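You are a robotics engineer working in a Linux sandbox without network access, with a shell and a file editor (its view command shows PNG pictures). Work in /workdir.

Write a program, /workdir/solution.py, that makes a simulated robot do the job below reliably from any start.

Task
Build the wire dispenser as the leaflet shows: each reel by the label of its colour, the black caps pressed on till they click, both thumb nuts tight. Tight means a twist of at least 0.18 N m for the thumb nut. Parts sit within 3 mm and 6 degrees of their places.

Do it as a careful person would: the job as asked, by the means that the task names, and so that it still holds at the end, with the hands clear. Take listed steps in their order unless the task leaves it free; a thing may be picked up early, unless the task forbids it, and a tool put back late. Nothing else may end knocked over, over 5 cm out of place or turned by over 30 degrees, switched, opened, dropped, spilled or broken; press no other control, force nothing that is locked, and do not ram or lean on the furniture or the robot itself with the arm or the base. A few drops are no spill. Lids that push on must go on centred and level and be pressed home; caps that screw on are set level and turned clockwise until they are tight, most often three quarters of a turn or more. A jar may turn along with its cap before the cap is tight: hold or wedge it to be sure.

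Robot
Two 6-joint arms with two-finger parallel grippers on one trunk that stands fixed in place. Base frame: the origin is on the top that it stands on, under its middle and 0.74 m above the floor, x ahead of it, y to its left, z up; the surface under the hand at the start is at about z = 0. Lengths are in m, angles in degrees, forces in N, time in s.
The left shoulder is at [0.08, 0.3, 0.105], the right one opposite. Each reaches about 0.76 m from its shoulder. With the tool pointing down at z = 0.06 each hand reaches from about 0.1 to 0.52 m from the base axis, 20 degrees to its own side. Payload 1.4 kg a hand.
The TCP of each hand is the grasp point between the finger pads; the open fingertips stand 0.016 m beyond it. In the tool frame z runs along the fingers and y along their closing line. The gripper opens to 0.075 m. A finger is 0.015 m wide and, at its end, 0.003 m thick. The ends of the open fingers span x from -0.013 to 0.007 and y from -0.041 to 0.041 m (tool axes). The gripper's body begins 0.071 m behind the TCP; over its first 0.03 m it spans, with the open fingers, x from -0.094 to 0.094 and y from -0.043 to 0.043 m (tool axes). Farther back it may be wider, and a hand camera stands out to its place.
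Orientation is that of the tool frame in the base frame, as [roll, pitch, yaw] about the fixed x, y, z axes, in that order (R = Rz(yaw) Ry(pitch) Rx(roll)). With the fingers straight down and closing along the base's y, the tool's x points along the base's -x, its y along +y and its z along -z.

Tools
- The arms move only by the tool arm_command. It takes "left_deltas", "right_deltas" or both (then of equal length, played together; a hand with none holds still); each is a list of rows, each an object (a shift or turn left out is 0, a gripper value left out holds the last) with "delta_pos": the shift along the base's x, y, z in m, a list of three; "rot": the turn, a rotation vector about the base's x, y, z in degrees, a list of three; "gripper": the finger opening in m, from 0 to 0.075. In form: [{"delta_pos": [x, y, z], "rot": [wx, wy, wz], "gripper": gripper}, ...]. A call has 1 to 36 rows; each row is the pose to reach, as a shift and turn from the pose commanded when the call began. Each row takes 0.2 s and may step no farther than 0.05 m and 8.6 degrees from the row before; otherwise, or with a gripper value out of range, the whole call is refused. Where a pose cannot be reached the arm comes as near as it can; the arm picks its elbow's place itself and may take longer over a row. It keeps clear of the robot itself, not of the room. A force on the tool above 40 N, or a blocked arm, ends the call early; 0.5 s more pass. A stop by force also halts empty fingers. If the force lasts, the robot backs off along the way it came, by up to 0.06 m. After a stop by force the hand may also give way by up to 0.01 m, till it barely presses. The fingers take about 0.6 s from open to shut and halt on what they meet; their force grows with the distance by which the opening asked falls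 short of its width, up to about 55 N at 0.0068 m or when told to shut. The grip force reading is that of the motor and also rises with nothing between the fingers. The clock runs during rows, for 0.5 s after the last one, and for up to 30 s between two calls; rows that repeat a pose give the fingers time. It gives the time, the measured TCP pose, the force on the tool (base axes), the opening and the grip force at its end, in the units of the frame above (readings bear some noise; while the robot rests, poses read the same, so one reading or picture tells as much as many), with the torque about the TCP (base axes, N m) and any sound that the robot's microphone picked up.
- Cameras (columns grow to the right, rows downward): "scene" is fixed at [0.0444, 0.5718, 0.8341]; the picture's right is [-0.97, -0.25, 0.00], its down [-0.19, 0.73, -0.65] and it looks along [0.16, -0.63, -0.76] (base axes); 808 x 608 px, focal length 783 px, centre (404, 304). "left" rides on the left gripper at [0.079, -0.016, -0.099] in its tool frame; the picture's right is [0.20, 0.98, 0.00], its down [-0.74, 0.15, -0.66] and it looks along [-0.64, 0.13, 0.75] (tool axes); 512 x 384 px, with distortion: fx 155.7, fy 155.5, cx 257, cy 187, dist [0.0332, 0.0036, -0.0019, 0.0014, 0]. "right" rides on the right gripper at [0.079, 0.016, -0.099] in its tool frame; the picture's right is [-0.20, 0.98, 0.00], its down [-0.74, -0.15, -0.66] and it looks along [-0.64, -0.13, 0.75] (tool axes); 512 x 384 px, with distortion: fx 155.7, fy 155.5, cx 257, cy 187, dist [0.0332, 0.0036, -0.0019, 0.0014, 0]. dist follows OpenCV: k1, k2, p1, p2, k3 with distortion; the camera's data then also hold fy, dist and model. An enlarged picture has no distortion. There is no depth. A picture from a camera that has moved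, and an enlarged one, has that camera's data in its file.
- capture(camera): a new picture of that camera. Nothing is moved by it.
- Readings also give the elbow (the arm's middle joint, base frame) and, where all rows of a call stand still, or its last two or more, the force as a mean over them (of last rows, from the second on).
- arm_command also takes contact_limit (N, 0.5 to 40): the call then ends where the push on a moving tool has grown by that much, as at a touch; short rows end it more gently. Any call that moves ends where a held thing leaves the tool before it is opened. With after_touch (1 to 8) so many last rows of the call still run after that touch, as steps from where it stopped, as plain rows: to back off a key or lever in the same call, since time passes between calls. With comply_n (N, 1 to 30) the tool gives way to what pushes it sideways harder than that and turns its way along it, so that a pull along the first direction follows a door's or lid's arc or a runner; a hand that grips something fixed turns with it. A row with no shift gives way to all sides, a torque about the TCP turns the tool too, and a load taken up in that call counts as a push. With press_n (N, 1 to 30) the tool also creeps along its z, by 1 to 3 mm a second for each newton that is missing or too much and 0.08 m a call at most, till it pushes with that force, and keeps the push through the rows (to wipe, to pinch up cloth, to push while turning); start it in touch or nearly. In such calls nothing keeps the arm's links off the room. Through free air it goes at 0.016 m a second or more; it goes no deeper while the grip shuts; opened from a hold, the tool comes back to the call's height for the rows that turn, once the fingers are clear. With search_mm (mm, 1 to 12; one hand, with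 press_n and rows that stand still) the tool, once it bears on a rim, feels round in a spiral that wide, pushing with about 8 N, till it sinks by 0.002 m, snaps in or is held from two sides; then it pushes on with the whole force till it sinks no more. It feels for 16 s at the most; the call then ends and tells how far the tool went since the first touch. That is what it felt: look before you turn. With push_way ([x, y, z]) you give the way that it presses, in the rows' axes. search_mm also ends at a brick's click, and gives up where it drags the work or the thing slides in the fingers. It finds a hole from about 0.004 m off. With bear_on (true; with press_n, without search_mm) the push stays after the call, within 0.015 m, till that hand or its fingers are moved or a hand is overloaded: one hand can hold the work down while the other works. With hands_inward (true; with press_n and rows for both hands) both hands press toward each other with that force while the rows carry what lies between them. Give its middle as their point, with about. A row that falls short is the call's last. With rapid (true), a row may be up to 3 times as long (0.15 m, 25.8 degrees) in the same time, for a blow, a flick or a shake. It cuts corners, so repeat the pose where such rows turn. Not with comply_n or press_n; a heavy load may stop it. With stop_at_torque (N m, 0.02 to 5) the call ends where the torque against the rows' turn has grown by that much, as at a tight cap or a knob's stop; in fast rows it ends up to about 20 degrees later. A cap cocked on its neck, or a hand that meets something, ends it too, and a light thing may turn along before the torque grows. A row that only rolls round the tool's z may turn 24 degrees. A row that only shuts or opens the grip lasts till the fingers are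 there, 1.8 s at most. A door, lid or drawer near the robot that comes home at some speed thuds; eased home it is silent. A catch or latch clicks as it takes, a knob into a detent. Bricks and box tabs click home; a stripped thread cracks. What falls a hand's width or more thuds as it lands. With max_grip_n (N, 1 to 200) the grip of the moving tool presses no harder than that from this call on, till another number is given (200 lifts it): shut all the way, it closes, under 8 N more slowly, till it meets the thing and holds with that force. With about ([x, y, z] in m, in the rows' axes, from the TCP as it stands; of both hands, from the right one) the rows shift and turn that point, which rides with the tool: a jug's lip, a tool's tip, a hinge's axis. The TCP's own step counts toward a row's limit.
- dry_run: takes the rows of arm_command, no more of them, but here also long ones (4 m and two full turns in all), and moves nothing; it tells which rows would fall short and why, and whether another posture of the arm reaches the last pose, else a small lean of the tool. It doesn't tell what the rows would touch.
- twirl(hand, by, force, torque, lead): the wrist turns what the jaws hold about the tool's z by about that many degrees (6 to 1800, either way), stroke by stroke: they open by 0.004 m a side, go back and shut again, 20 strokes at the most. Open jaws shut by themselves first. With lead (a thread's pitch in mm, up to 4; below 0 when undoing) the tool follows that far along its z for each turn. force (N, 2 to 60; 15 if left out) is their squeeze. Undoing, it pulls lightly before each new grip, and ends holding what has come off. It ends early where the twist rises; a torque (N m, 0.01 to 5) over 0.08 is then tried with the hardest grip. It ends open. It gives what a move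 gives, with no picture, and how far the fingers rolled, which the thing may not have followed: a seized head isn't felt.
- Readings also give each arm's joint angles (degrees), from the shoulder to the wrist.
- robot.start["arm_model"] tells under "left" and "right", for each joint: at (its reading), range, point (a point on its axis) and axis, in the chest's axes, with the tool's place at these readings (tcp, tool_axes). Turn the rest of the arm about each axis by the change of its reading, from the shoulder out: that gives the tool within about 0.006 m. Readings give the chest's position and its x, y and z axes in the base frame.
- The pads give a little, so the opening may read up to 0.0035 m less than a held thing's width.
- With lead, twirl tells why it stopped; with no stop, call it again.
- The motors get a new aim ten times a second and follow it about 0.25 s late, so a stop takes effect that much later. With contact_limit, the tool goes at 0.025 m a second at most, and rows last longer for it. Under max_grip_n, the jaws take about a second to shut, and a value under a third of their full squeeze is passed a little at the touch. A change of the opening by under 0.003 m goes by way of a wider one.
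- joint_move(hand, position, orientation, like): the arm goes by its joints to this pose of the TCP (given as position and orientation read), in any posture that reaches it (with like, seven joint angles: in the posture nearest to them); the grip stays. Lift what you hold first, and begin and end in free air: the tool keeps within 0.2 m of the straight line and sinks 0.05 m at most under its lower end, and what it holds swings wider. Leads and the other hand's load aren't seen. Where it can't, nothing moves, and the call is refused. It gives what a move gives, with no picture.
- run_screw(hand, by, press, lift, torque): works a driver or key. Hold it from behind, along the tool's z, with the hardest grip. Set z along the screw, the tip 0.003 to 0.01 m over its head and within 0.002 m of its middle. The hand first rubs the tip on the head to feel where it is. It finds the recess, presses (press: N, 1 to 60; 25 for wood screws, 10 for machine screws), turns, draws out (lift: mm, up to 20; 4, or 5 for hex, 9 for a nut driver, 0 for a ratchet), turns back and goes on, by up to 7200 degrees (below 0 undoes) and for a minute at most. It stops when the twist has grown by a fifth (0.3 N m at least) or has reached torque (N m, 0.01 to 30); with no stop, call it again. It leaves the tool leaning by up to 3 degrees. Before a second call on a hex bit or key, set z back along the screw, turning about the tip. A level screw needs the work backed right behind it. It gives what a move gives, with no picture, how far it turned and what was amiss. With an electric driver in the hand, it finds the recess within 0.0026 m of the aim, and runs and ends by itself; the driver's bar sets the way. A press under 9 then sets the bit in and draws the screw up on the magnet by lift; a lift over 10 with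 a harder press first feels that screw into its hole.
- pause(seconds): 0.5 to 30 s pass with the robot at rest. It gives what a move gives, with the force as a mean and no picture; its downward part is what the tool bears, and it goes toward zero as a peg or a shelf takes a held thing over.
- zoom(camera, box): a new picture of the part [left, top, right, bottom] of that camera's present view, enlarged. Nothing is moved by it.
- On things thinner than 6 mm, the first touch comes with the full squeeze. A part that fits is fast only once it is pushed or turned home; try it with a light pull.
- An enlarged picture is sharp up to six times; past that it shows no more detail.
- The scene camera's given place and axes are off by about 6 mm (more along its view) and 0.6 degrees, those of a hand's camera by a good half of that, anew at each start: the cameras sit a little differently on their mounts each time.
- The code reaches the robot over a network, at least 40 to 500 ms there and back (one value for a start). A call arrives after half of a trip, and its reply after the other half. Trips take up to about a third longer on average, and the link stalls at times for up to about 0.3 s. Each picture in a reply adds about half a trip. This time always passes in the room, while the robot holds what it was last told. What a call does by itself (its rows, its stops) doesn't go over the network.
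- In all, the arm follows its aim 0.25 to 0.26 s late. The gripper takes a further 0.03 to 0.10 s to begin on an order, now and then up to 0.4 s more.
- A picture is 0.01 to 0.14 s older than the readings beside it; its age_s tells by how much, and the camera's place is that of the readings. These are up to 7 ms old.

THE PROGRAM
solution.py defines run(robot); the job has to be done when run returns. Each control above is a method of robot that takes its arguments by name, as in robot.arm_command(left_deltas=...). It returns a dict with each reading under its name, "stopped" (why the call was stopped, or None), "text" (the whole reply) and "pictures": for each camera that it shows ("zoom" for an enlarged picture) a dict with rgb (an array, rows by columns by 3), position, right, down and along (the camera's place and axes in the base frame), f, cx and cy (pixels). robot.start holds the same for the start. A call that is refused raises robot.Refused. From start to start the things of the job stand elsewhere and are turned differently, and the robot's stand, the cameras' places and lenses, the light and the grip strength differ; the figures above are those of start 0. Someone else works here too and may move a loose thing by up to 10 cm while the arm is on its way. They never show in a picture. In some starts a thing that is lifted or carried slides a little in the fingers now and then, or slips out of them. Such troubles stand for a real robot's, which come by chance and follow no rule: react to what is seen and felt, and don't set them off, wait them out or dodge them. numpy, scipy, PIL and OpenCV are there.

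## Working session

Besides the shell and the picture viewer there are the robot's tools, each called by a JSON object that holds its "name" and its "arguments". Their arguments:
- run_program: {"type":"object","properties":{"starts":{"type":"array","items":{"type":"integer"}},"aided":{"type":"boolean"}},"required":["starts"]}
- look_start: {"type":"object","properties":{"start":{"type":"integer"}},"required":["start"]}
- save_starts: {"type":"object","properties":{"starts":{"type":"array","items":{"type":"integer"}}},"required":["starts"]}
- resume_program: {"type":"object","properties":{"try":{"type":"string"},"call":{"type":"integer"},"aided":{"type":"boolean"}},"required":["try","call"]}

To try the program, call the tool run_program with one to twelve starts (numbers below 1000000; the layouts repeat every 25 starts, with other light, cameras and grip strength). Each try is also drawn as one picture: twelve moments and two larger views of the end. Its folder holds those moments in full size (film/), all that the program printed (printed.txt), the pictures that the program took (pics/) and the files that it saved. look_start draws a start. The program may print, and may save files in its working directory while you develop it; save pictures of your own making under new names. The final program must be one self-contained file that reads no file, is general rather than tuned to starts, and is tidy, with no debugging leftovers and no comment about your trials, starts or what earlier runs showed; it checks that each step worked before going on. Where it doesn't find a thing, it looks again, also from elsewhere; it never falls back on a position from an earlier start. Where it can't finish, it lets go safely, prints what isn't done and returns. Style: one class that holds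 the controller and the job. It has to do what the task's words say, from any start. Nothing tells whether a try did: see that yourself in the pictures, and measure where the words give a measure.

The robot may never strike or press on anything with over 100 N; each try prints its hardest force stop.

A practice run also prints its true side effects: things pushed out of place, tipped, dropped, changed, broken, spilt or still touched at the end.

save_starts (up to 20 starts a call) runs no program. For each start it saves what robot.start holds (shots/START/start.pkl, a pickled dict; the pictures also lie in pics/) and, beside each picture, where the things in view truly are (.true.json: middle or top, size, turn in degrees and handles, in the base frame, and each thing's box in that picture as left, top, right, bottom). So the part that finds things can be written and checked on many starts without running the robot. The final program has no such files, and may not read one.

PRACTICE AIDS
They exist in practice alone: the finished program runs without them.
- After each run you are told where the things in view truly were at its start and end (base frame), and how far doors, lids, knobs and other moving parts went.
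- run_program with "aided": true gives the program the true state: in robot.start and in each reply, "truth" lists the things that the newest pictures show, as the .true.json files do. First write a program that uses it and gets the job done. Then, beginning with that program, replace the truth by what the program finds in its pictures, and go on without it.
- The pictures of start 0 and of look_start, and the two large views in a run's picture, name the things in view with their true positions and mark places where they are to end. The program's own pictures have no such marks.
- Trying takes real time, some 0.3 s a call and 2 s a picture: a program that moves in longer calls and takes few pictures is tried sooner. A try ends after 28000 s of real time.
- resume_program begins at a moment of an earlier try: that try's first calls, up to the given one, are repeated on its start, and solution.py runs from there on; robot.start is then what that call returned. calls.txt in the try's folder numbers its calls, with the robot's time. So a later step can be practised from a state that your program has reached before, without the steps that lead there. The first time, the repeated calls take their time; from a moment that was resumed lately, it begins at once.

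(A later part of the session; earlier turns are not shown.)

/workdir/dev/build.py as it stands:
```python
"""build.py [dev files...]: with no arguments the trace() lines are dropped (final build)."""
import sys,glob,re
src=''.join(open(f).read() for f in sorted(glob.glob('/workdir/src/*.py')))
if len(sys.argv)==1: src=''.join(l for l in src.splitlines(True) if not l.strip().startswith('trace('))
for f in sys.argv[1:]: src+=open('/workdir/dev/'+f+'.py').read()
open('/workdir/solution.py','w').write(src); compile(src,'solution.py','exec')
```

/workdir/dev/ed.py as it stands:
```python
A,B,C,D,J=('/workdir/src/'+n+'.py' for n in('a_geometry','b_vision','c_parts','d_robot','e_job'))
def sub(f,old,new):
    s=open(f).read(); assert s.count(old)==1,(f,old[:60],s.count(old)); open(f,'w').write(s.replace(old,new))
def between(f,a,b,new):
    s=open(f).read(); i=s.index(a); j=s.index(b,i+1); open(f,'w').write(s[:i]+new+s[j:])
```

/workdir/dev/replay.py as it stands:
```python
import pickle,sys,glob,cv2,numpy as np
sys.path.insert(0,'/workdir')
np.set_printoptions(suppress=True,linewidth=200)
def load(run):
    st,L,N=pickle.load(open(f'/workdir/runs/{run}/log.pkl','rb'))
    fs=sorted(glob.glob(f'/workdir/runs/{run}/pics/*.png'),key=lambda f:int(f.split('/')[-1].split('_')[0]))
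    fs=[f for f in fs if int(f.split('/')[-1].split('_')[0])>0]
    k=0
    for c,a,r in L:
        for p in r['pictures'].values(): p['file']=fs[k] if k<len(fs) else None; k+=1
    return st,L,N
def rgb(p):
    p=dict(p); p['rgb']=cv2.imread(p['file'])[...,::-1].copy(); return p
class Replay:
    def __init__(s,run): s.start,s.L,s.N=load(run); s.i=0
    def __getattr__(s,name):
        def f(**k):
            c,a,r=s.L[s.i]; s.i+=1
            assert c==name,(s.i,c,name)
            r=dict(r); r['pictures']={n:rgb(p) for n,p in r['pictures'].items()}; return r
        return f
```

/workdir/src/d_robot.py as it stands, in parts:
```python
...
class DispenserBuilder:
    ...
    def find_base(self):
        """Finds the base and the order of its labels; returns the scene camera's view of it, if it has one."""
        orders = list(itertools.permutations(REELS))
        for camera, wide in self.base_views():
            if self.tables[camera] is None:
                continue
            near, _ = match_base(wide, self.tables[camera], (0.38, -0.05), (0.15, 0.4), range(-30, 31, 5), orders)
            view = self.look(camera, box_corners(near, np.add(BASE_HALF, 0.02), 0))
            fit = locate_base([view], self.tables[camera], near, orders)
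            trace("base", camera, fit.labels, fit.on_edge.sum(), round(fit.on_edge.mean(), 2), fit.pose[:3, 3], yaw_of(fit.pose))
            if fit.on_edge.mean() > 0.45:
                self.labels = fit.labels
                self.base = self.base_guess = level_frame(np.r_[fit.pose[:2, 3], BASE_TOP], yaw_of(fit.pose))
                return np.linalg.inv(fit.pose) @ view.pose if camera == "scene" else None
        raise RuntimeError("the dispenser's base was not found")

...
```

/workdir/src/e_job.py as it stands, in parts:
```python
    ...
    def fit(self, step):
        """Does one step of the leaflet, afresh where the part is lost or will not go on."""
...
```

```bash
cd /workdir; PYTHONPATH=dev python3 - <<'E'
from ed import *
sub(D,"if fit.on_edge.mean() > 0.45:","if fit.on_edge.mean() > 0.55:")
E
python3 dev/build.py hook; cd dev; python3 t29.py 2 7 23 | cut -c1-200
```

```text
2 0 [ 0.38 -0.28] 7 
7 0 [ 0.38 -0.17] 9 n reel(0.6,0.0,0.63,0.13,l36)
23 0 [0.38 0.02] 9 mb nut*
```

{"name": "run_program", "arguments": {"starts": [90005,110,303,118,397,90009,309,222,227,700025]}}

```text
start 90005: the program ran to its end; ended at 1363 s after 758 calls; force stops 0; side effects: none; picture: runs/027_start90005/film.png
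truly, at the start (base frame, m): felt washer middle [0.228, 0.034, 0.004], turned -153.0 degrees; blue wire reel middle [0.412, 0.037, 0.015], turned 72.0 degrees; nylon roller middle [0.306, -0.531, 0.007], turned 41.0 degrees; felt washer middle [0.241, -0.038, 0.004], turned 96.0 degrees; green wire reel middle [0.538, 0.127, 0.015], turned -156.0 degrees; nylon roller middle [0.183, -0.323, 0.007], turned -82.0 degrees; felt washer middle [0.206, -0.215, 0.004], turned 144.0 degrees; red wire reel middle [0.146, 0.033, 0.015], turned 38.0 degrees; nylon roller middle [0.192, -0.382, 0.007], turned -116.0 degrees; roller guard middle [0.463, -0.444, 0.015], turned -99.0 degrees; spindle cap middle [0.225, -0.317, 0.008], turned 96.0 degrees; spindle cap middle [0.25, -0.363, 0.008], turned 122.0 degrees; spindle cap middle [0.351, -0.367, 0.008], turned -90.0 degrees; thumb nut middle [0.311, -0.451, 0.007], turned 10.0 degrees; thumb nut middle [0.404, -0.53, 0.007], turned 98.0 degrees; yellow jig peg middle [0.405, 0.291, 0.027], turned 90.0 degrees
truly, at the end (base frame, m): felt washer middle [0.424, -0.095, 0.022], turned 174.0 degrees; blue wire reel middle [0.423, -0.095, 0.041], turned 42.0 degrees; nylon roller middle [0.335, -0.18, 0.025], turned 97.0 degrees; felt washer middle [0.424, -0.265, 0.022], turned 62.0 degrees; green wire reel middle [0.424, -0.18, 0.041], turned 115.0 degrees; felt washer middle [0.424, -0.18, 0.022], turned 129.0 degrees; red wire reel middle [0.422, -0.265, 0.041], turned -33.0 degrees; roller guard middle [0.463, -0.444, 0.015], turned -99.0 degrees; spindle cap middle [0.423, -0.18, 0.065], turned 137.0 degrees; spindle cap middle [0.423, -0.265, 0.065], turned 165.0 degrees; spindle cap middle [0.423, -0.095, 0.065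], turned -45.0 degrees; thumb nut middle [0.311, -0.451, 0.007], turned 10.0 degrees; thumb nut middle [0.404, -0.53, 0.007], turned 98.0 degrees; teal t-shirt middle [0.212, -0.839, 0.022]
oller 0.24 [ 474.8 -620.8    8.7] [ 2.5 -0.2  8.7] up -0.0
[732] loose nylon roller 0.17 [ 439.5 -617.6    0.2] [ 4.5 -0.8  0.2] up 0.0
[732] pick nylon roller [0.404 0.208 0.   ] left -15 24 0.18 direct
[735] pick nylon roller [ 0.564 -0.512  0.   ] right -23 24 0.18 direct
[739] loose nylon roller 0.21 [ 666.4 -412.4    5.6] [ 0.8 -1.6  5.6] up 0.0
[740] loose nylon roller 0.21 [ 510.8 -622.8    2.9] [-0.8 -2.4  2.9] up -0.0
[740] pick nylon roller [0.271 0.247 0.   ] left 1 24 0.19 direct
[743] pick nylon roller [ 0.085 -0.577  0.   ] right -85 18 0.2 direct
[747] loose nylon roller 0.17 [ 116.7 -596.3    0.7] [ 6.5 -1.1  0.7] up 0.0
[748] loose nylon roller 0.11 [  56.  -593.5    0.9] [-8.9 -0.6  0.9] up -0.0
[748] pick nylon roller [ 0.352 -0.565  0.   ] right 18 12 0.2 direct
[750] pick nylon roller [ 0.342 -0.184  0.018] right 22 12 0.05 direct
[753] loose nylon roller 0.87 [ 389.9 -288.2   20.2] [-2.1  5.8  2.2] pitch 90 -158.9
[753] pick nylon roller [ 0.39  -0.288  0.02 ] right 21 12 4.49 direct
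[756] loose nylon roller 0.17 [ 498.7 -347.8    4.8] [-1.3  1.4  4.8] up -0.0
[757] loose nylon roller 0.15 [ 498.9 -381.9   -6.4] [-0.   2.1 -6.4] up -0.0
Stopped: no nylon roller could be picked up.
Not fitted: nylon roller, nylon roller, guard, thumb nut, thumb nut.
cpu 122
................................................................................................................................................................................................................................................................................................................................................................................................................................................................................................................................................................................................................................................................................................................................................................................................................................................................................................................................................................................................................................................................................................................................................................................................................................................

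start 110: the program ran to its end; ended at 1760 s after 926 calls; force stops 2, the hardest at 48 N; side effects: none; picture: runs/027_start110/film.png
truly, at the start (base frame, m): felt washer middle [0.177, 0.007, 0.004], turned -91.0 degrees; blue wire reel middle [0.412, 0.19, 0.015], turned -47.0 degrees; nylon roller middle [0.357, -0.324, 0.007], turned 123.0 degrees; felt washer middle [0.472, 0.296, 0.004], turned 23.0 degrees; green wire reel middle [0.589, 0.244, 0.015], turned 174.0 degrees; nylon roller middle [0.257, -0.425, 0.007], turned 36.0 degrees; felt washer middle [0.212, 0.081, 0.004], turned 67.0 degrees; red wire reel middle [0.293, 0.231, 0.015], turned -113.0 degrees; nylon roller middle [0.582, -0.41, 0.007], turned 145.0 degrees; roller guard middle [0.444, -0.343, 0.015], turned -93.0 degrees; spindle cap middle [0.25, -0.243, 0.008], turned 11.0 degrees; spindle cap middle [0.328, -0.258, 0.008], turned -104.0 degrees; spindle cap middle [0.399, -0.228, 0.008], turned 66.0 degrees; thumb nut middle [0.151, -0.399, 0.007], turned -85.0 degrees; thumb nut middle [0.294, -0.322, 0.007], turned 102.0 degrees; yellow jig peg middle [0.405, 0.391, 0.027], turned 90.0 degrees
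truly, at the end (base frame, m): felt washer middle [0.424, 0.005, 0.022], turned -122.0 degrees; blue wire reel middle [0.423, 0.005, 0.041], turned -129.0 degrees; nylon roller middle [0.334, -0.08, 0.025], turned -148.0 degrees; felt washer middle [0.424, -0.166, 0.022], turned -108.0 degrees; nylon roller middle [0.311, -0.051, 0.025], turned 87.0 degrees; red wire reel middle [0.423, -0.164, 0.041], turned -165.0 degrees; nylon roller middle [0.312, -0.109, 0.025], turned -164.0 degrees; roller guard middle [0.324, -0.079, 0.036], turned 90.0 degrees; spindle cap middle [0.423, -0.165, 0.065], turned 28.0 degrees; spindle cap middle [0.423, 0.005, 0.065], turned -58.0 degrees; thumb nut middle [0.323, -0.142, 0.046], turned 88.0 degrees; thumb nut middle [0.323, -0.018, 0.046], turned -145.0 degrees; teal t-shirt middle [0.212, -0.739, 0.022]; red jig peg middle [0.305, 0.439, 0.027], turned 90.0 degrees; blue jig peg middle [0.305, 0.391, 0.027], turned 90.0 degrees
 0.08] [2.7, 0.3, 2.7] 0.0239
[892]     settle [-1.8 -1.7  1.1]
[893]     settle [-0.6 -0.4 -0.7]
[895]   stroke 123 [ 0.6 -1.5  2.7] [0.05, -0.17, 0.05] [2.0, 1.4, -0.5] 0.0236
[898]     settle [-2.1 -1.7  1. ]
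[899]     settle [ 0.4 -0.2  0.6]
[901]   stroke 123 [-0.6  0.4  4.3] [0.07, -0.17, 0.09] [0.4, -1.3, 0.7] 0.0238
[904]     settle [-1.7 -1.6  0.6]
[905]     settle [ 0.7 -0.2  0.7]
[907]   stroke 123 [-0.5  0.6  3.6] [0.05, -0.05, 0.09] [3.7, -1.1, 3.5] 0.0236
[910]     settle [-2.  -0.9  1.3]
[911]     settle [-0.3  0.4 -0.9]
  #913 t=1736.0 arm_command: stopped in row 6 (right hand): | stopped in row 6 (right hand): the torque grew by the amount asked; the commanded pose is now the measured one
[913]   stroke -87 [ 1.8 -1.4  3.9] [0.0, 0.02, -0.2] [0.4, 1.3, 1.4] 0.0238
[916]     settle [-2.1 -1.5  1.4]
[917]     settle [ 0.2  0.6 -0.9]
  #919 t=1746.5 arm_command: stopped in row 3 (right hand): | stopped in row 3 (right hand): the torque grew by the amount asked; the commanded pose is now the measured one
[919]   stroke -64 [ 1.4 -1.5  4. ] [0.05, 0.0, -0.26] [1.2, 1.0, 1.7] 0.0245
[923] sight right 189 27 [0.38 0.23 0.41 3.37 6.79 1.41] [-1.4  0.4  0.4] [ 0.11  0.1  -0.04]
[924] seated thumb nut 1.0 [0.8 0.2 0.7] [-0.1  0.4  0. ]
The wire dispenser is built.
cpu 76
................................................................................................................................................................................................................................................................................................................................................................................................................................................................................................................................................................................................................................................................................................................................................................................................................................................................................................................................................................................................................................................................................................................................................................................................................................................

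start 303: the program ran to its end; ended at 1256 s after 694 calls; force stops 0; side effects: none; picture: runs/027_start303/film.png
truly, at the start (base frame, m): felt washer middle [0.143, -0.088, 0.004], turned 113.0 degrees; blue wire reel middle [0.285, 0.055, 0.015], turned 6.0 degrees; nylon roller middle [0.324, -0.42, 0.007], turned 177.0 degrees; felt washer middle [0.214, -0.206, 0.004], turned -142.0 degrees; green wire reel middle [0.444, 0.109, 0.015], turned 55.0 degrees; nylon roller middle [0.211, -0.151, 0.007], turned 4.0 degrees; felt washer middle [0.22, 0.126, 0.004], turned -18.0 degrees; red wire reel middle [0.095, 0.116, 0.015], turned -27.0 degrees; nylon roller middle [0.26, -0.048, 0.007], turned 150.0 degrees; roller guard middle [0.505, -0.451, 0.015], turned -62.0 degrees; spindle cap middle [0.211, -0.31, 0.008], turned 153.0 degrees; spindle cap middle [0.275, -0.363, 0.008], turned 135.0 degrees; spindle cap middle [0.411, -0.373, 0.008], turned 30.0 degrees; thumb nut middle [0.266, -0.439, 0.007], turned 156.0 degrees; thumb nut middle [0.29, -0.505, 0.007], turned 50.0 degrees; yellow jig peg middle [0.405, 0.291, 0.027], turned 90.0 degrees
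truly, at the end (base frame, m): blue wire reel middle [0.423, -0.095, 0.041], turned -11.0 degrees; nylon roller middle [0.311, -0.151, 0.025], turned -141.0 degrees; felt washer middle [0.423, -0.264, 0.022], turned -169.0 degrees; green wire reel middle [0.423, -0.18, 0.041], turned 25.0 degrees; nylon roller middle [0.334, -0.18, 0.025], turned -19.0 degrees; felt washer middle [0.422, -0.179, 0.022], turned -85.0 degrees; red wire reel middle [0.423, -0.264, 0.041], turned -121.0 degrees; nylon roller middle [0.311, -0.209, 0.025], turned -153.0 degrees; roller guard middle [0.324, -0.179, 0.036], turned 90.0 degrees; spindle cap middle [0.423, -0.265, 0.065], turned -167.0 degrees; spindle cap middle [0.423, -0.18, 0.065], turned 169.0 degrees; spindle cap middle [0.423, -0.095, 0.065], turned 71.0 degrees; thumb nut middle [0.323, -0.242, 0.046], turned -91.0 degrees; thumb nut middle [0.323, -0.118, 0.046], turned -140.0 degrees; teal t-shirt middle [0.212, -0.839, 0.022]
 0.19, 0.04] [4.0, 0.2, 2.0] 0.0241
[660]     settle [-2.9 -0.3  1.3]
[661]     settle [ 0.9  0.5 -0. ]
[663]   stroke 103 [0.6 3.2 3.7] [-0.13, 0.38, 0.1] [4.8, 1.9, 1.4] 0.0241
[666]     settle [-1.8 -0.4  0. ]
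[667]     settle [ 0.4 -0.9 -0.5]
[669]   stroke 103 [-0.1  5.   3.8] [0.04, -0.18, 0.02] [3.0, -0.6, -0.1] 0.0241
[672]     settle [-2.2 -1.   1.4]
[673]     settle [ 0.2 -0.2  0.2]
[675]   stroke 103 [0.  3.9 4. ] [-0.03, 0.21, 0.18] [4.1, 0.5, 2.5] 0.024
[678]     settle [-2.4 -1.5  1.2]
[679]     settle [0.3 0.2 1.1]
  #681 t=1233.3 arm_command: stopped in row 5 (right hand): | stopped in row 5 (right hand): the torque grew by the amount asked; the commanded pose is now the measured one
[681]   stroke -97 [ 0.3 -1.9  5.6] [0.05, 0.09, -0.19] [0.1, 0.8, 2.3] 0.0239
[684]     settle [-2.5 -1.3  1. ]
[685]     settle [0.3 1.2 0.7]
  #687 t=1243.5 arm_command: stopped in row 3 (right hand): | stopped in row 3 (right hand): the torque grew by the amount asked; the commanded pose is now the measured one
[687]   stroke -85 [ 0.8 -1.   4.1] [-0.01, -0.28, -0.39] [1.5, 1.9, 1.1] 0.0243
[691] sight right 148 49 [0.38 0.26 0.54 3.94 6.92 1.9 ] [-1.2 -0.6 -0. ] [-0.05  0.08  0.01]
[692] seated thumb nut 0.99 [ 0.4 -0.2 -0.3] [ 0.3  0.3 -0. ]
The wire dispenser is built.
cpu 41
................................................................................................................................................................................................................................................................................................................................................................................................................................................................................................................................................................................................................................................................................................................................................................................................................................................................................................................................................................................................................................................................................................................................................................................................................................................

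start 118: the program ran to its end; ended at 1410 s after 677 calls; force stops 0; side effects: none; picture: runs/027_start118/film.png
truly, at the start (base frame, m): felt washer middle [0.234, -0.342, 0.004], turned 20.0 degrees; blue wire reel middle [0.304, 0.044, 0.015], turned 5.0 degrees; nylon roller middle [0.339, -0.401, 0.007], turned -122.0 degrees; felt washer middle [0.125, -0.106, 0.004], turned -25.0 degrees; green wire reel middle [0.451, -0.002, 0.015], turned -149.0 degrees; nylon roller middle [0.283, -0.43, 0.007], turned 142.0 degrees; felt washer middle [0.218, -0.096, 0.004], turned -99.0 degrees; red wire reel middle [0.151, 0.066, 0.015], turned -113.0 degrees; nylon roller middle [0.207, -0.166, 0.007], turned -50.0 degrees; roller guard middle [0.47, -0.456, 0.015], turned -90.0 degrees; spindle cap middle [0.185, -0.283, 0.008], turned -23.0 degrees; spindle cap middle [0.29, -0.366, 0.008], turned -23.0 degrees; spindle cap middle [0.401, -0.344, 0.008], turned -169.0 degrees; thumb nut middle [0.216, -0.489, 0.007], turned -156.0 degrees; thumb nut middle [0.369, -0.53, 0.007], turned 132.0 degrees; yellow jig peg middle [0.405, 0.291, 0.027], turned 90.0 degrees
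truly, at the end (base frame, m): felt washer middle [0.423, -0.265, 0.022], turned 23.0 degrees; blue wire reel middle [0.423, -0.095, 0.041], turned -21.0 degrees; nylon roller middle [0.312, -0.151, 0.025], turned 18.0 degrees; green wire reel middle [0.423, -0.179, 0.041], turned -168.0 degrees; nylon roller middle [0.312, -0.209, 0.025], turned -93.0 degrees; felt washer middle [0.423, -0.179, 0.022], turned -103.0 degrees; red wire reel middle [0.423, -0.265, 0.041], turned 176.0 degrees; nylon roller middle [0.334, -0.18, 0.025], turned -70.0 degrees; roller guard middle [0.322, -0.181, 0.036], turned 90.0 degrees; spindle cap middle [0.423, -0.18, 0.065], turned 18.0 degrees; spindle cap middle [0.423, -0.095, 0.065], turned 23.0 degrees; spindle cap middle [0.423, -0.265, 0.065], turned -112.0 degrees; thumb nut middle [0.323, -0.118, 0.046], turned 21.0 degrees; thumb nut middle [0.323, -0.242, 0.046], turned -106.0 degrees; teal t-shirt middle [0.212, -0.839, 0.022]
1.2, -1.7, 0.5] 0.0239
[643]     settle [-1.9 -0.2  0.5]
[644]     settle [-0.1  0.3  0.2]
[646]   stroke 103 [-0.1  0.   3.6] [-0.1, 0.29, 0.06] [-1.7, -1.1, 3.0] 0.024
[649]     settle [-2.5 -0.8  0.9]
[650]     settle [0.4 0.3 0.5]
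[652]   stroke 103 [-0.2 -0.5  4.3] [0.02, -0.06, 0.05] [-4.2, -1.9, 0.1] 0.024
[655]     settle [-2.1 -0.9  0.6]
[656]     settle [-0.3  0.6  0.4]
[658]   stroke 103 [-0.2 -0.1  4. ] [-0.08, 0.19, 0.1] [-2.6, -1.8, -0.5] 0.024
[661]     settle [-1.6 -0.7  1.2]
[662]     settle [-0.8  0.2 -0.4]
  #664 t=1384.0 arm_command: stopped in row 6 (right hand): | stopped in row 6 (right hand): the torque grew by the amount asked; the commanded pose is now the measured one
[664]   stroke -104 [ 0.5 -2.5  3.8] [0.05, 0.11, -0.11] [-0.6, 0.4, -0.5] 0.0239
[667]     settle [-2.9 -0.6  1.5]
[668]     settle [ 0.4 -0.1 -0.6]
  #670 t=1395.8 arm_command: stopped in row 3 (right hand): | stopped in row 3 (right hand): the torque grew by the amount asked; the commanded pose is now the measured one
[670]   stroke -83 [ 0.7 -2.3  4. ] [0.05, 0.04, -0.36] [-2.3, 0.2, 0.8] 0.0251
[674] sight right 167 55 [0.31 0.25 0.43 3.42 5.51 1.7 ] [-1.3  0.4 -0.2] [-0.07  0.01  0.02]
[675] seated thumb nut 0.99 [ 0.5 -0.1  0.5] [ 0.3  0.3 -0. ]
The wire dispenser is built.
cpu 33
................................................................................................................................................................................................................................................................................................................................................................................................................................................................................................................................................................................................................................................................................................................................................................................................................................................................................................................................................................................................................................................................................................................................................................................................................................................

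start 397: the program ran to its end; ended at 1625 s after 756 calls; force stops 0; side effects: none; picture: runs/027_start397/film.png
truly, at the start (base frame, m): felt washer middle [0.249, -0.02, 0.004], turned -114.0 degrees; blue wire reel middle [0.45, 0.249, 0.015], turned 105.0 degrees; nylon roller middle [0.335, -0.344, 0.007], turned -127.0 degrees; felt washer middle [0.556, 0.21, 0.004], turned -139.0 degrees; green wire reel middle [0.375, 0.136, 0.015], turned 61.0 degrees; nylon roller middle [0.587, -0.375, 0.007], turned -31.0 degrees; felt washer middle [0.482, 0.087, 0.004], turned -83.0 degrees; red wire reel middle [0.279, 0.233, 0.015], turned -142.0 degrees; nylon roller middle [0.173, -0.153, 0.007], turned -148.0 degrees; roller guard middle [0.442, -0.355, 0.015], turned -78.0 degrees; spindle cap middle [0.203, -0.107, 0.008], turned -92.0 degrees; spindle cap middle [0.212, -0.21, 0.008], turned 102.0 degrees; spindle cap middle [0.313, -0.231, 0.008], turned -61.0 degrees; thumb nut middle [0.13, -0.255, 0.007], turned -81.0 degrees; thumb nut middle [0.268, -0.301, 0.007], turned 82.0 degrees; yellow jig peg middle [0.405, 0.391, 0.027], turned 90.0 degrees
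truly, at the end (base frame, m): blue wire reel middle [0.423, 0.005, 0.041], turned 74.0 degrees; nylon roller middle [0.311, -0.051, 0.025], turned -43.0 degrees; green wire reel middle [0.423, -0.08, 0.041], turned 38.0 degrees; nylon roller middle [0.311, -0.109, 0.025], turned 16.0 degrees; red wire reel middle [0.424, -0.165, 0.041], turned 171.0 degrees; nylon roller middle [0.334, -0.08, 0.025], turned -146.0 degrees; roller guard middle [0.323, -0.081, 0.036], turned 90.0 degrees; spindle cap middle [0.423, 0.005, 0.065], turned -74.0 degrees; spindle cap middle [0.423, -0.08, 0.065], turned 132.0 degrees; spindle cap middle [0.423, -0.165, 0.065], turned -116.0 degrees; thumb nut middle [0.323, -0.142, 0.046], turned 28.0 degrees; thumb nut middle [0.323, -0.018, 0.046], turned -168.0 degrees; teal t-shirt middle [0.212, -0.739, 0.022]; red jig peg middle [0.305, 0.439, 0.027], turned 90.0 degrees
  settle [-2.3 -1.8  1.7]
[722]     settle [-0.4 -0.4 -0.7]
[724]   stroke 123 [-0.9  1.7  2.9] [-0.01, -0.22, 0.08] [1.8, 0.5, 2.2] 0.0239
[727]     settle [-1.5 -0.9  3.2]
[728]     settle [-1.9  0.1 -2.1]
[729]     settle [ 0.4 -0.   1.1]
[731]   stroke 122 [-1.4  2.7  4.7] [-0.12, 0.26, 0.1] [4.7, 0.7, 2.6] 0.0241
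[734]     settle [-2.8 -1.4  2. ]
[735]     settle [ 0.3  0.2 -0. ]
[737]   stroke 123 [-1.   2.   3.2] [0.11, -0.25, 0.13] [-2.6, -1.1, 0.6] 0.0238
[740]     settle [-1.  -1.   2.4]
[741]     settle [-0.3 -0.4  0.4]
  #743 t=1598.9 arm_command: stopped in row 5 (right hand): | stopped in row 5 (right hand): the torque grew by the amount asked; the commanded pose is now the measured one
[743]   stroke -80 [ 0.9 -2.6  3.5] [-0.08, 0.11, -0.13] [-0.1, 0.4, 0.8] 0.024
[746]     settle [-1.2 -0.7  2.9]
[747]     settle [-0.1 -0.7 -0.6]
  #749 t=1610.4 arm_command: stopped in row 3 (right hand): | stopped in row 3 (right hand): the torque grew by the amount asked; the commanded pose is now the measured one
[749]   stroke -64 [ 1.5 -2.3  3.7] [0.08, -0.27, -0.47] [0.6, 2.7, 2.3] 0.0249
[753] sight right 201 39 [0.33 0.22 0.39 2.99 5.71 1.38] [-0.9 -0.2  0.4] [ 0.02  0.12 -0.02]
[754] seated thumb nut 1.0 [0.8 0.3 1.5] [-0.2  0.4 -0. ]
The wire dispenser is built.
cpu 53
................................................................................................................................................................................................................................................................................................................................................................................................................................................................................................................................................................................................................................................................................................................................................................................................................................................................................................................................................................................................................................................................................................................................................................................................................................................

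start 90009: the program ran to its end; ended at 1730 s after 859 calls; force stops 6, the hardest at 59 N; side effects: none; picture: runs/027_start90009/film.png
truly, at the start (base frame, m): felt washer middle [0.466, 0.1, 0.004], turned -96.0 degrees; blue wire reel middle [0.361, 0.189, 0.015], turned 45.0 degrees; nylon roller middle [0.374, -0.531, 0.007], turned 167.0 degrees; felt washer middle [0.171, -0.071, 0.004], turned 22.0 degrees; green wire reel middle [0.424, 0.024, 0.015], turned 148.0 degrees; nylon roller middle [0.193, -0.25, 0.007], turned 44.0 degrees; felt washer middle [0.663, 0.084, 0.004], turned 167.0 degrees; red wire reel middle [0.153, 0.107, 0.015], turned -45.0 degrees; nylon roller middle [0.241, -0.233, 0.007], turned -24.0 degrees; roller guard middle [0.47, -0.427, 0.015], turned -96.0 degrees; spindle cap middle [0.283, -0.354, 0.008], turned 99.0 degrees; spindle cap middle [0.237, -0.343, 0.008], turned 164.0 degrees; spindle cap middle [0.335, -0.347, 0.008], turned 68.0 degrees; thumb nut middle [0.315, -0.474, 0.007], turned 170.0 degrees; thumb nut middle [0.229, -0.503, 0.007], turned -4.0 degrees; yellow jig peg middle [0.405, 0.291, 0.027], turned 90.0 degrees
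truly, at the end (base frame, m): blue wire reel middle [0.423, -0.095, 0.041], turned 23.0 degrees; nylon roller middle [0.334, -0.18, 0.025], turned -145.0 degrees; green wire reel middle [0.423, -0.18, 0.041], turned 120.0 degrees; red wire reel middle [0.424, -0.265, 0.041], turned -120.0 degrees; nylon roller middle [0.312, -0.151, 0.025], turned 56.0 degrees; roller guard middle [0.47, -0.427, 0.015], turned -96.0 degrees; spindle cap middle [0.423, -0.265, 0.065], turned 156.0 degrees; spindle cap middle [0.423, -0.095, 0.065], turned -106.0 degrees; spindle cap middle [0.423, -0.18, 0.065], turned 142.0 degrees; thumb nut middle [0.315, -0.474, 0.007], turned 170.0 degrees; thumb nut middle [0.229, -0.503, 0.007], turned -4.0 degrees; teal t-shirt middle [0.212, -0.839, 0.022]; peg holder middle [0.355, 0.705, 0.011], turned -90.0 degrees
.1 0.8 1.9] up -0.0
[844] loose nylon roller 0.11 [ 545.  -224.4   -1.3] [ 1.2 -0.3 -1.3] up 0.0
[844] pick nylon roller [ 0.542 -0.258  0.   ] right -10 30 3.84 direct
[847] loose nylon roller 0.2 [ 548.4 -259.9    3.3] [ 7.6 -0.4  3.3] up -0.0
[848] loose nylon roller 0.2 [ 554.  -194.7    1.2] [8.7 2.2 1.2] up 0.0
[848] pick nylon roller [0.6   0.298 0.   ] left 60 36 4.25 direct
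[852] loose nylon roller 0.09 [620.8 297.5   9. ] [1.2 2.6 9. ] up 0.0
[853] loose nylon roller 0.23 [565.4 317.4  -5.5] [ 3.2 -0.3 -5.5] up -0.0
[853] pick nylon roller [0.648 0.301 0.   ] left 30 36 6.12 direct
  #854 t=1718.6 arm_command: stopped in row 9 (left hand):  | stopped in row 9 (left hand): the force on the tool passed its limit at 40 N (the readings are from after the stop); the commanded pose is now the measured one
  #855 t=1720.4 arm_command: stopped in row 6 (left hand):  | stopped in row 6 (left hand): the force on the tool passed its limit at 40 N (the readings are from after the stop); the commanded pose is now the measured one
[857] loose nylon roller 0.2 [564.4 312.8   1.1] [ 2.8 -0.1  1.1] up 0.0
[858] loose nylon roller 0.17 [722.3 200.   -8.9] [-2.9 -0.5 -8.9] up -0.0
Stopped: no nylon roller could be picked up.
Not fitted: nylon roller, guard, thumb nut, thumb nut.
cpu 142
................................................................................................................................................................................................................................................................................................................................................................................................................................................................................................................................................................................................................................................................................................................................................................................................................................................................................................................................................................................................................................................................................................................................................................................................................................................

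start 309: the program ran to its end; ended at 1494 s after 793 calls; force stops 0; side effects: none; picture: runs/027_start309/film.png
truly, at the start (base frame, m): felt washer middle [0.466, 0.1, 0.004], turned -96.0 degrees; blue wire reel middle [0.361, 0.189, 0.015], turned 45.0 degrees; nylon roller middle [0.374, -0.531, 0.007], turned 167.0 degrees; felt washer middle [0.171, -0.071, 0.004], turned 22.0 degrees; green wire reel middle [0.424, 0.024, 0.015], turned 148.0 degrees; nylon roller middle [0.193, -0.25, 0.007], turned 44.0 degrees; felt washer middle [0.663, 0.084, 0.004], turned 167.0 degrees; red wire reel middle [0.153, 0.107, 0.015], turned -45.0 degrees; nylon roller middle [0.241, -0.233, 0.007], turned -24.0 degrees; roller guard middle [0.47, -0.427, 0.015], turned -96.0 degrees; spindle cap middle [0.283, -0.354, 0.008], turned 99.0 degrees; spindle cap middle [0.237, -0.343, 0.008], turned 164.0 degrees; spindle cap middle [0.335, -0.347, 0.008], turned 68.0 degrees; thumb nut middle [0.315, -0.474, 0.007], turned 170.0 degrees; thumb nut middle [0.229, -0.503, 0.007], turned -4.0 degrees; yellow jig peg middle [0.405, 0.291, 0.027], turned 90.0 degrees
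truly, at the end (base frame, m): felt washer middle [0.424, -0.18, 0.022], turned -77.0 degrees; blue wire reel middle [0.423, -0.095, 0.041], turned 18.0 degrees; nylon roller middle [0.311, -0.209, 0.025], turned -90.0 degrees; green wire reel middle [0.423, -0.18, 0.041], turned 140.0 degrees; nylon roller middle [0.312, -0.151, 0.025], turned 126.0 degrees; felt washer middle [0.424, -0.265, 0.022], turned 64.0 degrees; red wire reel middle [0.423, -0.264, 0.041], turned -121.0 degrees; nylon roller middle [0.334, -0.18, 0.025], turned -21.0 degrees; roller guard middle [0.324, -0.18, 0.036], turned 90.0 degrees; spindle cap middle [0.423, -0.095, 0.065], turned 144.0 degrees; spindle cap middle [0.423, -0.265, 0.065], turned -160.0 degrees; spindle cap middle [0.423, -0.18, 0.065], turned 110.0 degrees; thumb nut middle [0.323, -0.242, 0.046], turned -83.0 degrees; thumb nut middle [0.323, -0.118, 0.046], turned 146.0 degrees; teal t-shirt middle [0.212, -0.839, 0.022]
]     settle [-2.8 -1.3  0.5]
[759]     settle [0.7 0.2 0.3]
[761]   stroke 102 [-1.3  0.2  4.4] [0.12, 0.16, 0.07] [4.4, -1.4, 0.2] 0.024
[764]     settle [-2.7 -0.3  1.6]
[765]     settle [-0.  -0.2  0.2]
[767]   stroke 102 [-1.4  0.3  3.9] [-0.02, -0.01, 0.09] [3.2, -2.3, 3.8] 0.0241
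[770]     settle [-2.3  1.1  1.2]
[771]     settle [-0.1 -2.3  1.1]
[772]     settle [-0.1  0.5 -1.1]
[774]   stroke 102 [-1.4  0.4  2.5] [-0.01, 0.1, 0.08] [1.6, -0.6, 4.1] 0.0236
[777]     settle [-3.  -1.1  1.2]
[778]     settle [ 0.6  0.5 -0.8]
  #780 t=1470.0 arm_command: stopped in row 8 (right hand): | stopped in row 8 (right hand): the torque grew by the amount asked; the commanded pose is now the measured one
[780]   stroke -119 [ 0.1 -2.7  3. ] [0.1, 0.08, -0.2] [-0.4, -0.4, 1.1] 0.0241
[783]     settle [-3.2 -0.9  0.5]
[784]     settle [-0.7  0.1  1.2]
  #786 t=1481.1 arm_command: stopped in row 3 (right hand): | stopped in row 3 (right hand): the torque grew by the amount asked; the commanded pose is now the measured one
[786]   stroke -84 [ 0.7 -2.7  5.4] [0.03, -0.01, -0.34] [2.3, 1.6, 2.5] 0.0238
[790] sight right 151 52 [0.37 0.25 0.5  3.74 6.53 1.74] [-0.9  1.6  0.3] [0.05 0.08 0.08]
[791] seated thumb nut 1.0 [ 0.6 -0.   0.8] [-0.   0.4 -0. ]
The wire dispenser is built.
cpu 44
................................................................................................................................................................................................................................................................................................................................................................................................................................................................................................................................................................................................................................................................................................................................................................................................................................................................................................................................................................................................................................................................................................................................................................................................................................................

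start 222: the program ran to its end; ended at 1680 s after 825 calls; force stops 0; side effects: none; picture: runs/027_start222/film.png
truly, at the start (base frame, m): felt washer middle [0.249, -0.02, 0.004], turned -114.0 degrees; blue wire reel middle [0.45, 0.249, 0.015], turned 105.0 degrees; nylon roller middle [0.335, -0.344, 0.007], turned -127.0 degrees; felt washer middle [0.556, 0.21, 0.004], turned -139.0 degrees; green wire reel middle [0.375, 0.136, 0.015], turned 61.0 degrees; nylon roller middle [0.587, -0.375, 0.007], turned -31.0 degrees; felt washer middle [0.482, 0.087, 0.004], turned -83.0 degrees; red wire reel middle [0.279, 0.233, 0.015], turned -142.0 degrees; nylon roller middle [0.173, -0.153, 0.007], turned -148.0 degrees; roller guard middle [0.442, -0.355, 0.015], turned -78.0 degrees; spindle cap middle [0.203, -0.107, 0.008], turned -92.0 degrees; spindle cap middle [0.212, -0.21, 0.008], turned 102.0 degrees; spindle cap middle [0.313, -0.231, 0.008], turned -61.0 degrees; thumb nut middle [0.13, -0.255, 0.007], turned -81.0 degrees; thumb nut middle [0.268, -0.301, 0.007], turned 82.0 degrees; yellow jig peg middle [0.405, 0.391, 0.027], turned 90.0 degrees
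truly, at the end (base frame, m): blue wire reel middle [0.423, 0.006, 0.041], turned 29.0 degrees; nylon roller middle [0.311, -0.051, 0.025], turned 1.0 degrees; green wire reel middle [0.423, -0.08, 0.041], turned 38.0 degrees; nylon roller middle [0.312, -0.109, 0.025], turned 16.0 degrees; red wire reel middle [0.424, -0.165, 0.041], turned 170.0 degrees; nylon roller middle [0.334, -0.08, 0.025], turned -125.0 degrees; roller guard middle [0.323, -0.081, 0.036], turned 90.0 degrees; spindle cap middle [0.423, 0.005, 0.065], turned -75.0 degrees; spindle cap middle [0.423, -0.08, 0.065], turned 132.0 degrees; spindle cap middle [0.423, -0.165, 0.065], turned -131.0 degrees; thumb nut middle [0.323, -0.018, 0.046], turned 109.0 degrees; thumb nut middle [0.323, -0.142, 0.046], turned 175.0 degrees; teal t-shirt middle [0.212, -0.739, 0.022]; red jig peg middle [0.305, 0.439, 0.027], turned 90.0 degrees
w 6 (right hand): the torque grew by the amount asked; the commanded pose is now the measured one
[812]   stroke -87 [ 1.1 -2.4  4.9] [-0.03, 0.13, -0.21] [1.3, 0.3, 0.7] 0.0247
  #813 t=1656.7 arm_command: None | head pan, tilt: [-9.2, 52.1]
  #814 t=1659.0 arm_command: None | head pan, tilt: [-9.2, 52.1]
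  #815 t=1661.5 arm_command: None | head pan, tilt: [-9.2, 52.1]
[815]     settle [-2.9 -1.9  1. ]
  #816 t=1664.0 arm_command: None | head pan, tilt: [-9.2, 52.1]
[816]     settle [-0.1  0.3  0.1]
  #817 t=1665.3 arm_command: None | head pan, tilt: [-9.2, 52.1]
  #818 t=1666.5 arm_command: stopped in row 3 (right hand): | head pan, tilt: [-9.2, 52.1] | stopped in row 3 (right hand): the torque grew by the amount asked; the commanded pose is now the measured one
[818]   stroke -64 [ 1.3 -2.3  4.7] [-0.19, 0.23, -0.44] [3.9, 4.3, 2.6] 0.025
  #819 t=1667.6 arm_command: None | head pan, tilt: [-9.2, 52.1]
  #820 t=1669.4 arm_command: None | head pan, tilt: [-9.2, 52.1]
[822] sight right 195 33 [0.38 0.22 0.4  3.38 6.65 1.35] [-1.1 -0.   0.3] [0.1  0.11 0.04]
[823] seated thumb nut 1.0 [-0.2 -0.2 -0.7] [0.2 0.  0. ]
  #824 t=1678.1 arm_command: None | head pan, tilt: [-9.2, 52.1]
  #825 t=1679.9 arm_command: None | head pan, tilt: [-9.2, 52.1]
The wire dispenser is built.
cpu 56
................................................................................................................................................................................................................................................................................................................................................................................................................................................................................................................................................................................................................................................................................................................................................................................................................................................................................................................................................................................................................................................................................................................................................................................................................................................

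start 227: the program ran to its end; ended at 1443 s after 742 calls; force stops 0; side effects: none; picture: runs/027_start227/film.png
truly, at the start (base frame, m): felt washer middle [0.214, -0.197, 0.004], turned 105.0 degrees; blue wire reel middle [0.409, 0.012, 0.015], turned -102.0 degrees; nylon roller middle [0.199, -0.651, 0.007], turned 176.0 degrees; felt washer middle [0.383, -0.08, 0.004], turned -126.0 degrees; green wire reel middle [0.55, 0.014, 0.015], turned -66.0 degrees; nylon roller middle [0.494, -0.258, 0.007], turned 36.0 degrees; felt washer middle [0.3, -0.038, 0.004], turned 43.0 degrees; red wire reel middle [0.15, -0.019, 0.015], turned -15.0 degrees; nylon roller middle [0.338, -0.556, 0.007], turned 54.0 degrees; roller guard middle [0.461, -0.579, 0.015], turned -63.0 degrees; spindle cap middle [0.175, -0.318, 0.008], turned 172.0 degrees; spindle cap middle [0.253, -0.424, 0.008], turned 39.0 degrees; spindle cap middle [0.329, -0.463, 0.008], turned 135.0 degrees; thumb nut middle [0.138, -0.52, 0.007], turned 20.0 degrees; thumb nut middle [0.341, -0.632, 0.007], turned 160.0 degrees; red jig peg middle [0.405, 0.239, 0.027], turned 90.0 degrees
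truly, at the end (base frame, m): felt washer middle [0.424, -0.365, 0.022], turned 90.0 degrees; blue wire reel middle [0.423, -0.194, 0.041], turned -128.0 degrees; nylon roller middle [0.312, -0.251, 0.025], turned -141.0 degrees; felt washer middle [0.424, -0.28, 0.022], turned -158.0 degrees; green wire reel middle [0.424, -0.28, 0.041], turned -80.0 degrees; nylon roller middle [0.312, -0.309, 0.025], turned 71.0 degrees; felt washer middle [0.424, -0.195, 0.022], turned 42.0 degrees; red wire reel middle [0.424, -0.365, 0.041], turned -100.0 degrees; nylon roller middle [0.335, -0.28, 0.025], turned 118.0 degrees; roller guard middle [0.324, -0.279, 0.036], turned 90.0 degrees; spindle cap middle [0.423, -0.365, 0.065], turned -144.0 degrees; spindle cap middle [0.423, -0.28, 0.065], turned 45.0 degrees; spindle cap middle [0.423, -0.195, 0.065], turned -177.0 degrees; thumb nut middle [0.323, -0.218, 0.046], turned 171.0 degrees; thumb nut middle [0.323, -0.342, 0.046], turned -98.0 degrees; teal t-shirt middle [0.212, -0.939, 0.022]
[-1.1  1.   3.7] [-0.18, -0.25, 0.05] [-0.3, -1.0, 2.7] 0.024
[709]     settle [-1.6  0.1  1. ]
[710]     settle [-0.2  0.8  0.5]
[712]   stroke 80 [-1.2  0.2  4.2] [-0.06, -0.28, 0.07] [-0.2, -0.4, 5.3] 0.024
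[715]     settle [-4.1  0.4  1. ]
[716]     settle [ 0.6 -0.4  1.1]
[718]   stroke 80 [-1.1  1.6  4.8] [0.09, 0.15, 0.09] [1.4, -3.0, 6.4] 0.0235
[721]     settle [-3.4 -0.7  0.9]
[722]     settle [ 0.8  0.8 -0.4]
[724]   stroke 81 [-1.2 -0.1  4. ] [-0.1, -0.45, 0.1] [-1.1, -0.4, -0.5] 0.0239
[727]     settle [-2.2  0.9  1.8]
[728]     settle [-0.5  0.2 -0.5]
  #730 t=1420.5 arm_command: stopped in row 7 (right hand): | stopped in row 7 (right hand): the torque grew by the amount asked; the commanded pose is now the measured one
[730]   stroke -132 [-0.7 -2.6  4. ] [0.03, 0.05, -0.13] [3.1, 1.1, 2.4] 0.0239
[733]     settle [-1.2  0.3  1.5]
  #735 t=1429.1 arm_command: stopped in row 3 (right hand): | stopped in row 3 (right hand): the torque grew by the amount asked; the commanded pose is now the measured one
[735]   stroke -105 [-0.5 -2.3  5.9] [-0.03, 0.03, -0.39] [3.4, 1.1, 2.3] 0.0242
[739] sight right 178 36 [0.43 0.36 0.88 4.44 9.29 2.52] [-1.2  1.1  0.2] [0.1  0.06 0.06]
[740] seated thumb nut 0.98 [ 0.2 -0.1  0.7] [0.  0.2 0. ]
The wire dispenser is built.
cpu 35
................................................................................................................................................................................................................................................................................................................................................................................................................................................................................................................................................................................................................................................................................................................................................................................................................................................................................................................................................................................................................................................................................................................................................................................................................................................

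start 700025: the program ran to its end; ended at 649 s after 299 calls; force stops 0; side effects: none; picture: runs/027_start700025/film.png
truly, at the start (base frame, m): felt washer middle [0.466, 0.155, 0.004], turned -157.0 degrees; blue wire reel middle [0.267, 0.217, 0.015], turned 129.0 degrees; nylon roller middle [0.388, -0.392, 0.007], turned -22.0 degrees; felt washer middle [0.218, -0.037, 0.004], turned 135.0 degrees; green wire reel middle [0.56, 0.213, 0.015], turned 170.0 degrees; nylon roller middle [0.22, -0.183, 0.007], turned 6.0 degrees; felt washer middle [0.112, 0.179, 0.004], turned 54.0 degrees; red wire reel middle [0.132, -0.039, 0.015], turned -136.0 degrees; nylon roller middle [0.478, -0.222, 0.007], turned 95.0 degrees; roller guard middle [0.47, -0.335, 0.015], turned -90.0 degrees; spindle cap middle [0.232, -0.297, 0.008], turned -21.0 degrees; spindle cap middle [0.388, -0.24, 0.008], turned -2.0 degrees; spindle cap middle [0.401, -0.31, 0.008], turned 95.0 degrees; thumb nut middle [0.352, -0.328, 0.007], turned -94.0 degrees; thumb nut middle [0.332, -0.376, 0.007], turned 35.0 degrees; yellow jig peg middle [0.405, 0.391, 0.027], turned 90.0 degrees
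truly, at the end (base frame, m): felt washer middle [0.424, -0.08, 0.022], turned 169.0 degrees; blue wire reel middle [0.267, 0.217, 0.015], turned 129.0 degrees; nylon roller middle [0.388, -0.392, 0.007], turned -22.0 degrees; felt washer middle [0.424, 0.006, 0.022], turned 113.0 degrees; green wire reel middle [0.56, 0.213, 0.015], turned 170.0 degrees; nylon roller middle [0.22, -0.183, 0.007], turned 6.0 degrees; felt washer middle [0.112, 0.179, 0.004], turned 54.0 degrees; red wire reel middle [0.132, -0.039, 0.015], turned -136.0 degrees; nylon roller middle [0.478, -0.222, 0.007], turned 95.0 degrees; roller guard middle [0.47, -0.335, 0.015], turned -90.0 degrees; spindle cap middle [0.232, -0.297, 0.008], turned -21.0 degrees; spindle cap middle [0.388, -0.24, 0.008], turned -2.0 degrees; spindle cap middle [0.401, -0.31, 0.008], turned 95.0 degrees; thumb nut middle [0.352, -0.328, 0.007], turned -94.0 degrees; thumb nut middle [0.332, -0.376, 0.007], turned 35.0 degrees; teal t-shirt middle [0.212, -0.739, 0.022]
0.97@0.128,-0.042 
   black cap: 1.00@0.228,-0.301 0.99@0.384,-0.244 0.95@0.397,-0.314 0.58@0.078,-0.204 0.56@0.120,-0.022 
   nylon roller: 1.00@0.216,-0.188 1.00@0.383,-0.397 0.99@0.462,-0.208 0.87@0.474,-0.227 0.65@0.409,-0.001 0.64@0.407,-0.083 0.59@0.696,0.060 0.58@0.520,-0.339 0.56@0.529,0.055 
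   guard: 0.88@0.465,-0.338 
   thumb nut: 0.98@0.348,-0.332 0.97@0.327,-0.380
[254] survey 
   felt washer:  
   blue reel: 0.88@0.264,0.213 
   green reel: 1.00@0.558,0.208 
   red reel: 0.97@0.128,-0.042 
   black cap: 1.00@0.228,-0.301 0.99@0.384,-0.244 0.95@0.397,-0.314 0.59@0.078,-0.204 0.56@0.120,-0.022 
   nylon roller: 1.00@0.216,-0.188 1.00@0.383,-0.397 0.99@0.462,-0.208 0.87@0.474,-0.227 0.65@0.409,-0.001 0.64@0.407,-0.083 0.59@0.696,0.060 0.57@0.520,-0.339 0.56@0.529,0.055 
   guard: 0.88@0.465,-0.338 
   thumb nut: 0.99@0.348,-0.332 0.97@0.327,-0.380
[254] pick felt washer [ 0.127 -0.034  0.   ] right 106 18 2.28 direct
[258] loose felt washer 0.37 [122.4  -6.2  -0.7] [-0.6  2.8 -0.7] up 0.0
[259] loose felt washer 0.2 [129.1 -46.7   1.4] [ 1.3 -0.5  1.4] up -0.0
Stopped: no loose felt washer was found.
Not fitted: felt washer, blue reel, green reel, red reel, black cap, black cap, black cap, nylon roller, nylon roller, nylon roller, guard, thumb nut, thumb nut.
cpu 34
................................................................................................................................................................................................................................................................................................................................................................................................................................................................................................................................................................................................................................................................................................................................................................................................................................................................................................................................................................................................................................................................................................................................................................................................................................................
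```

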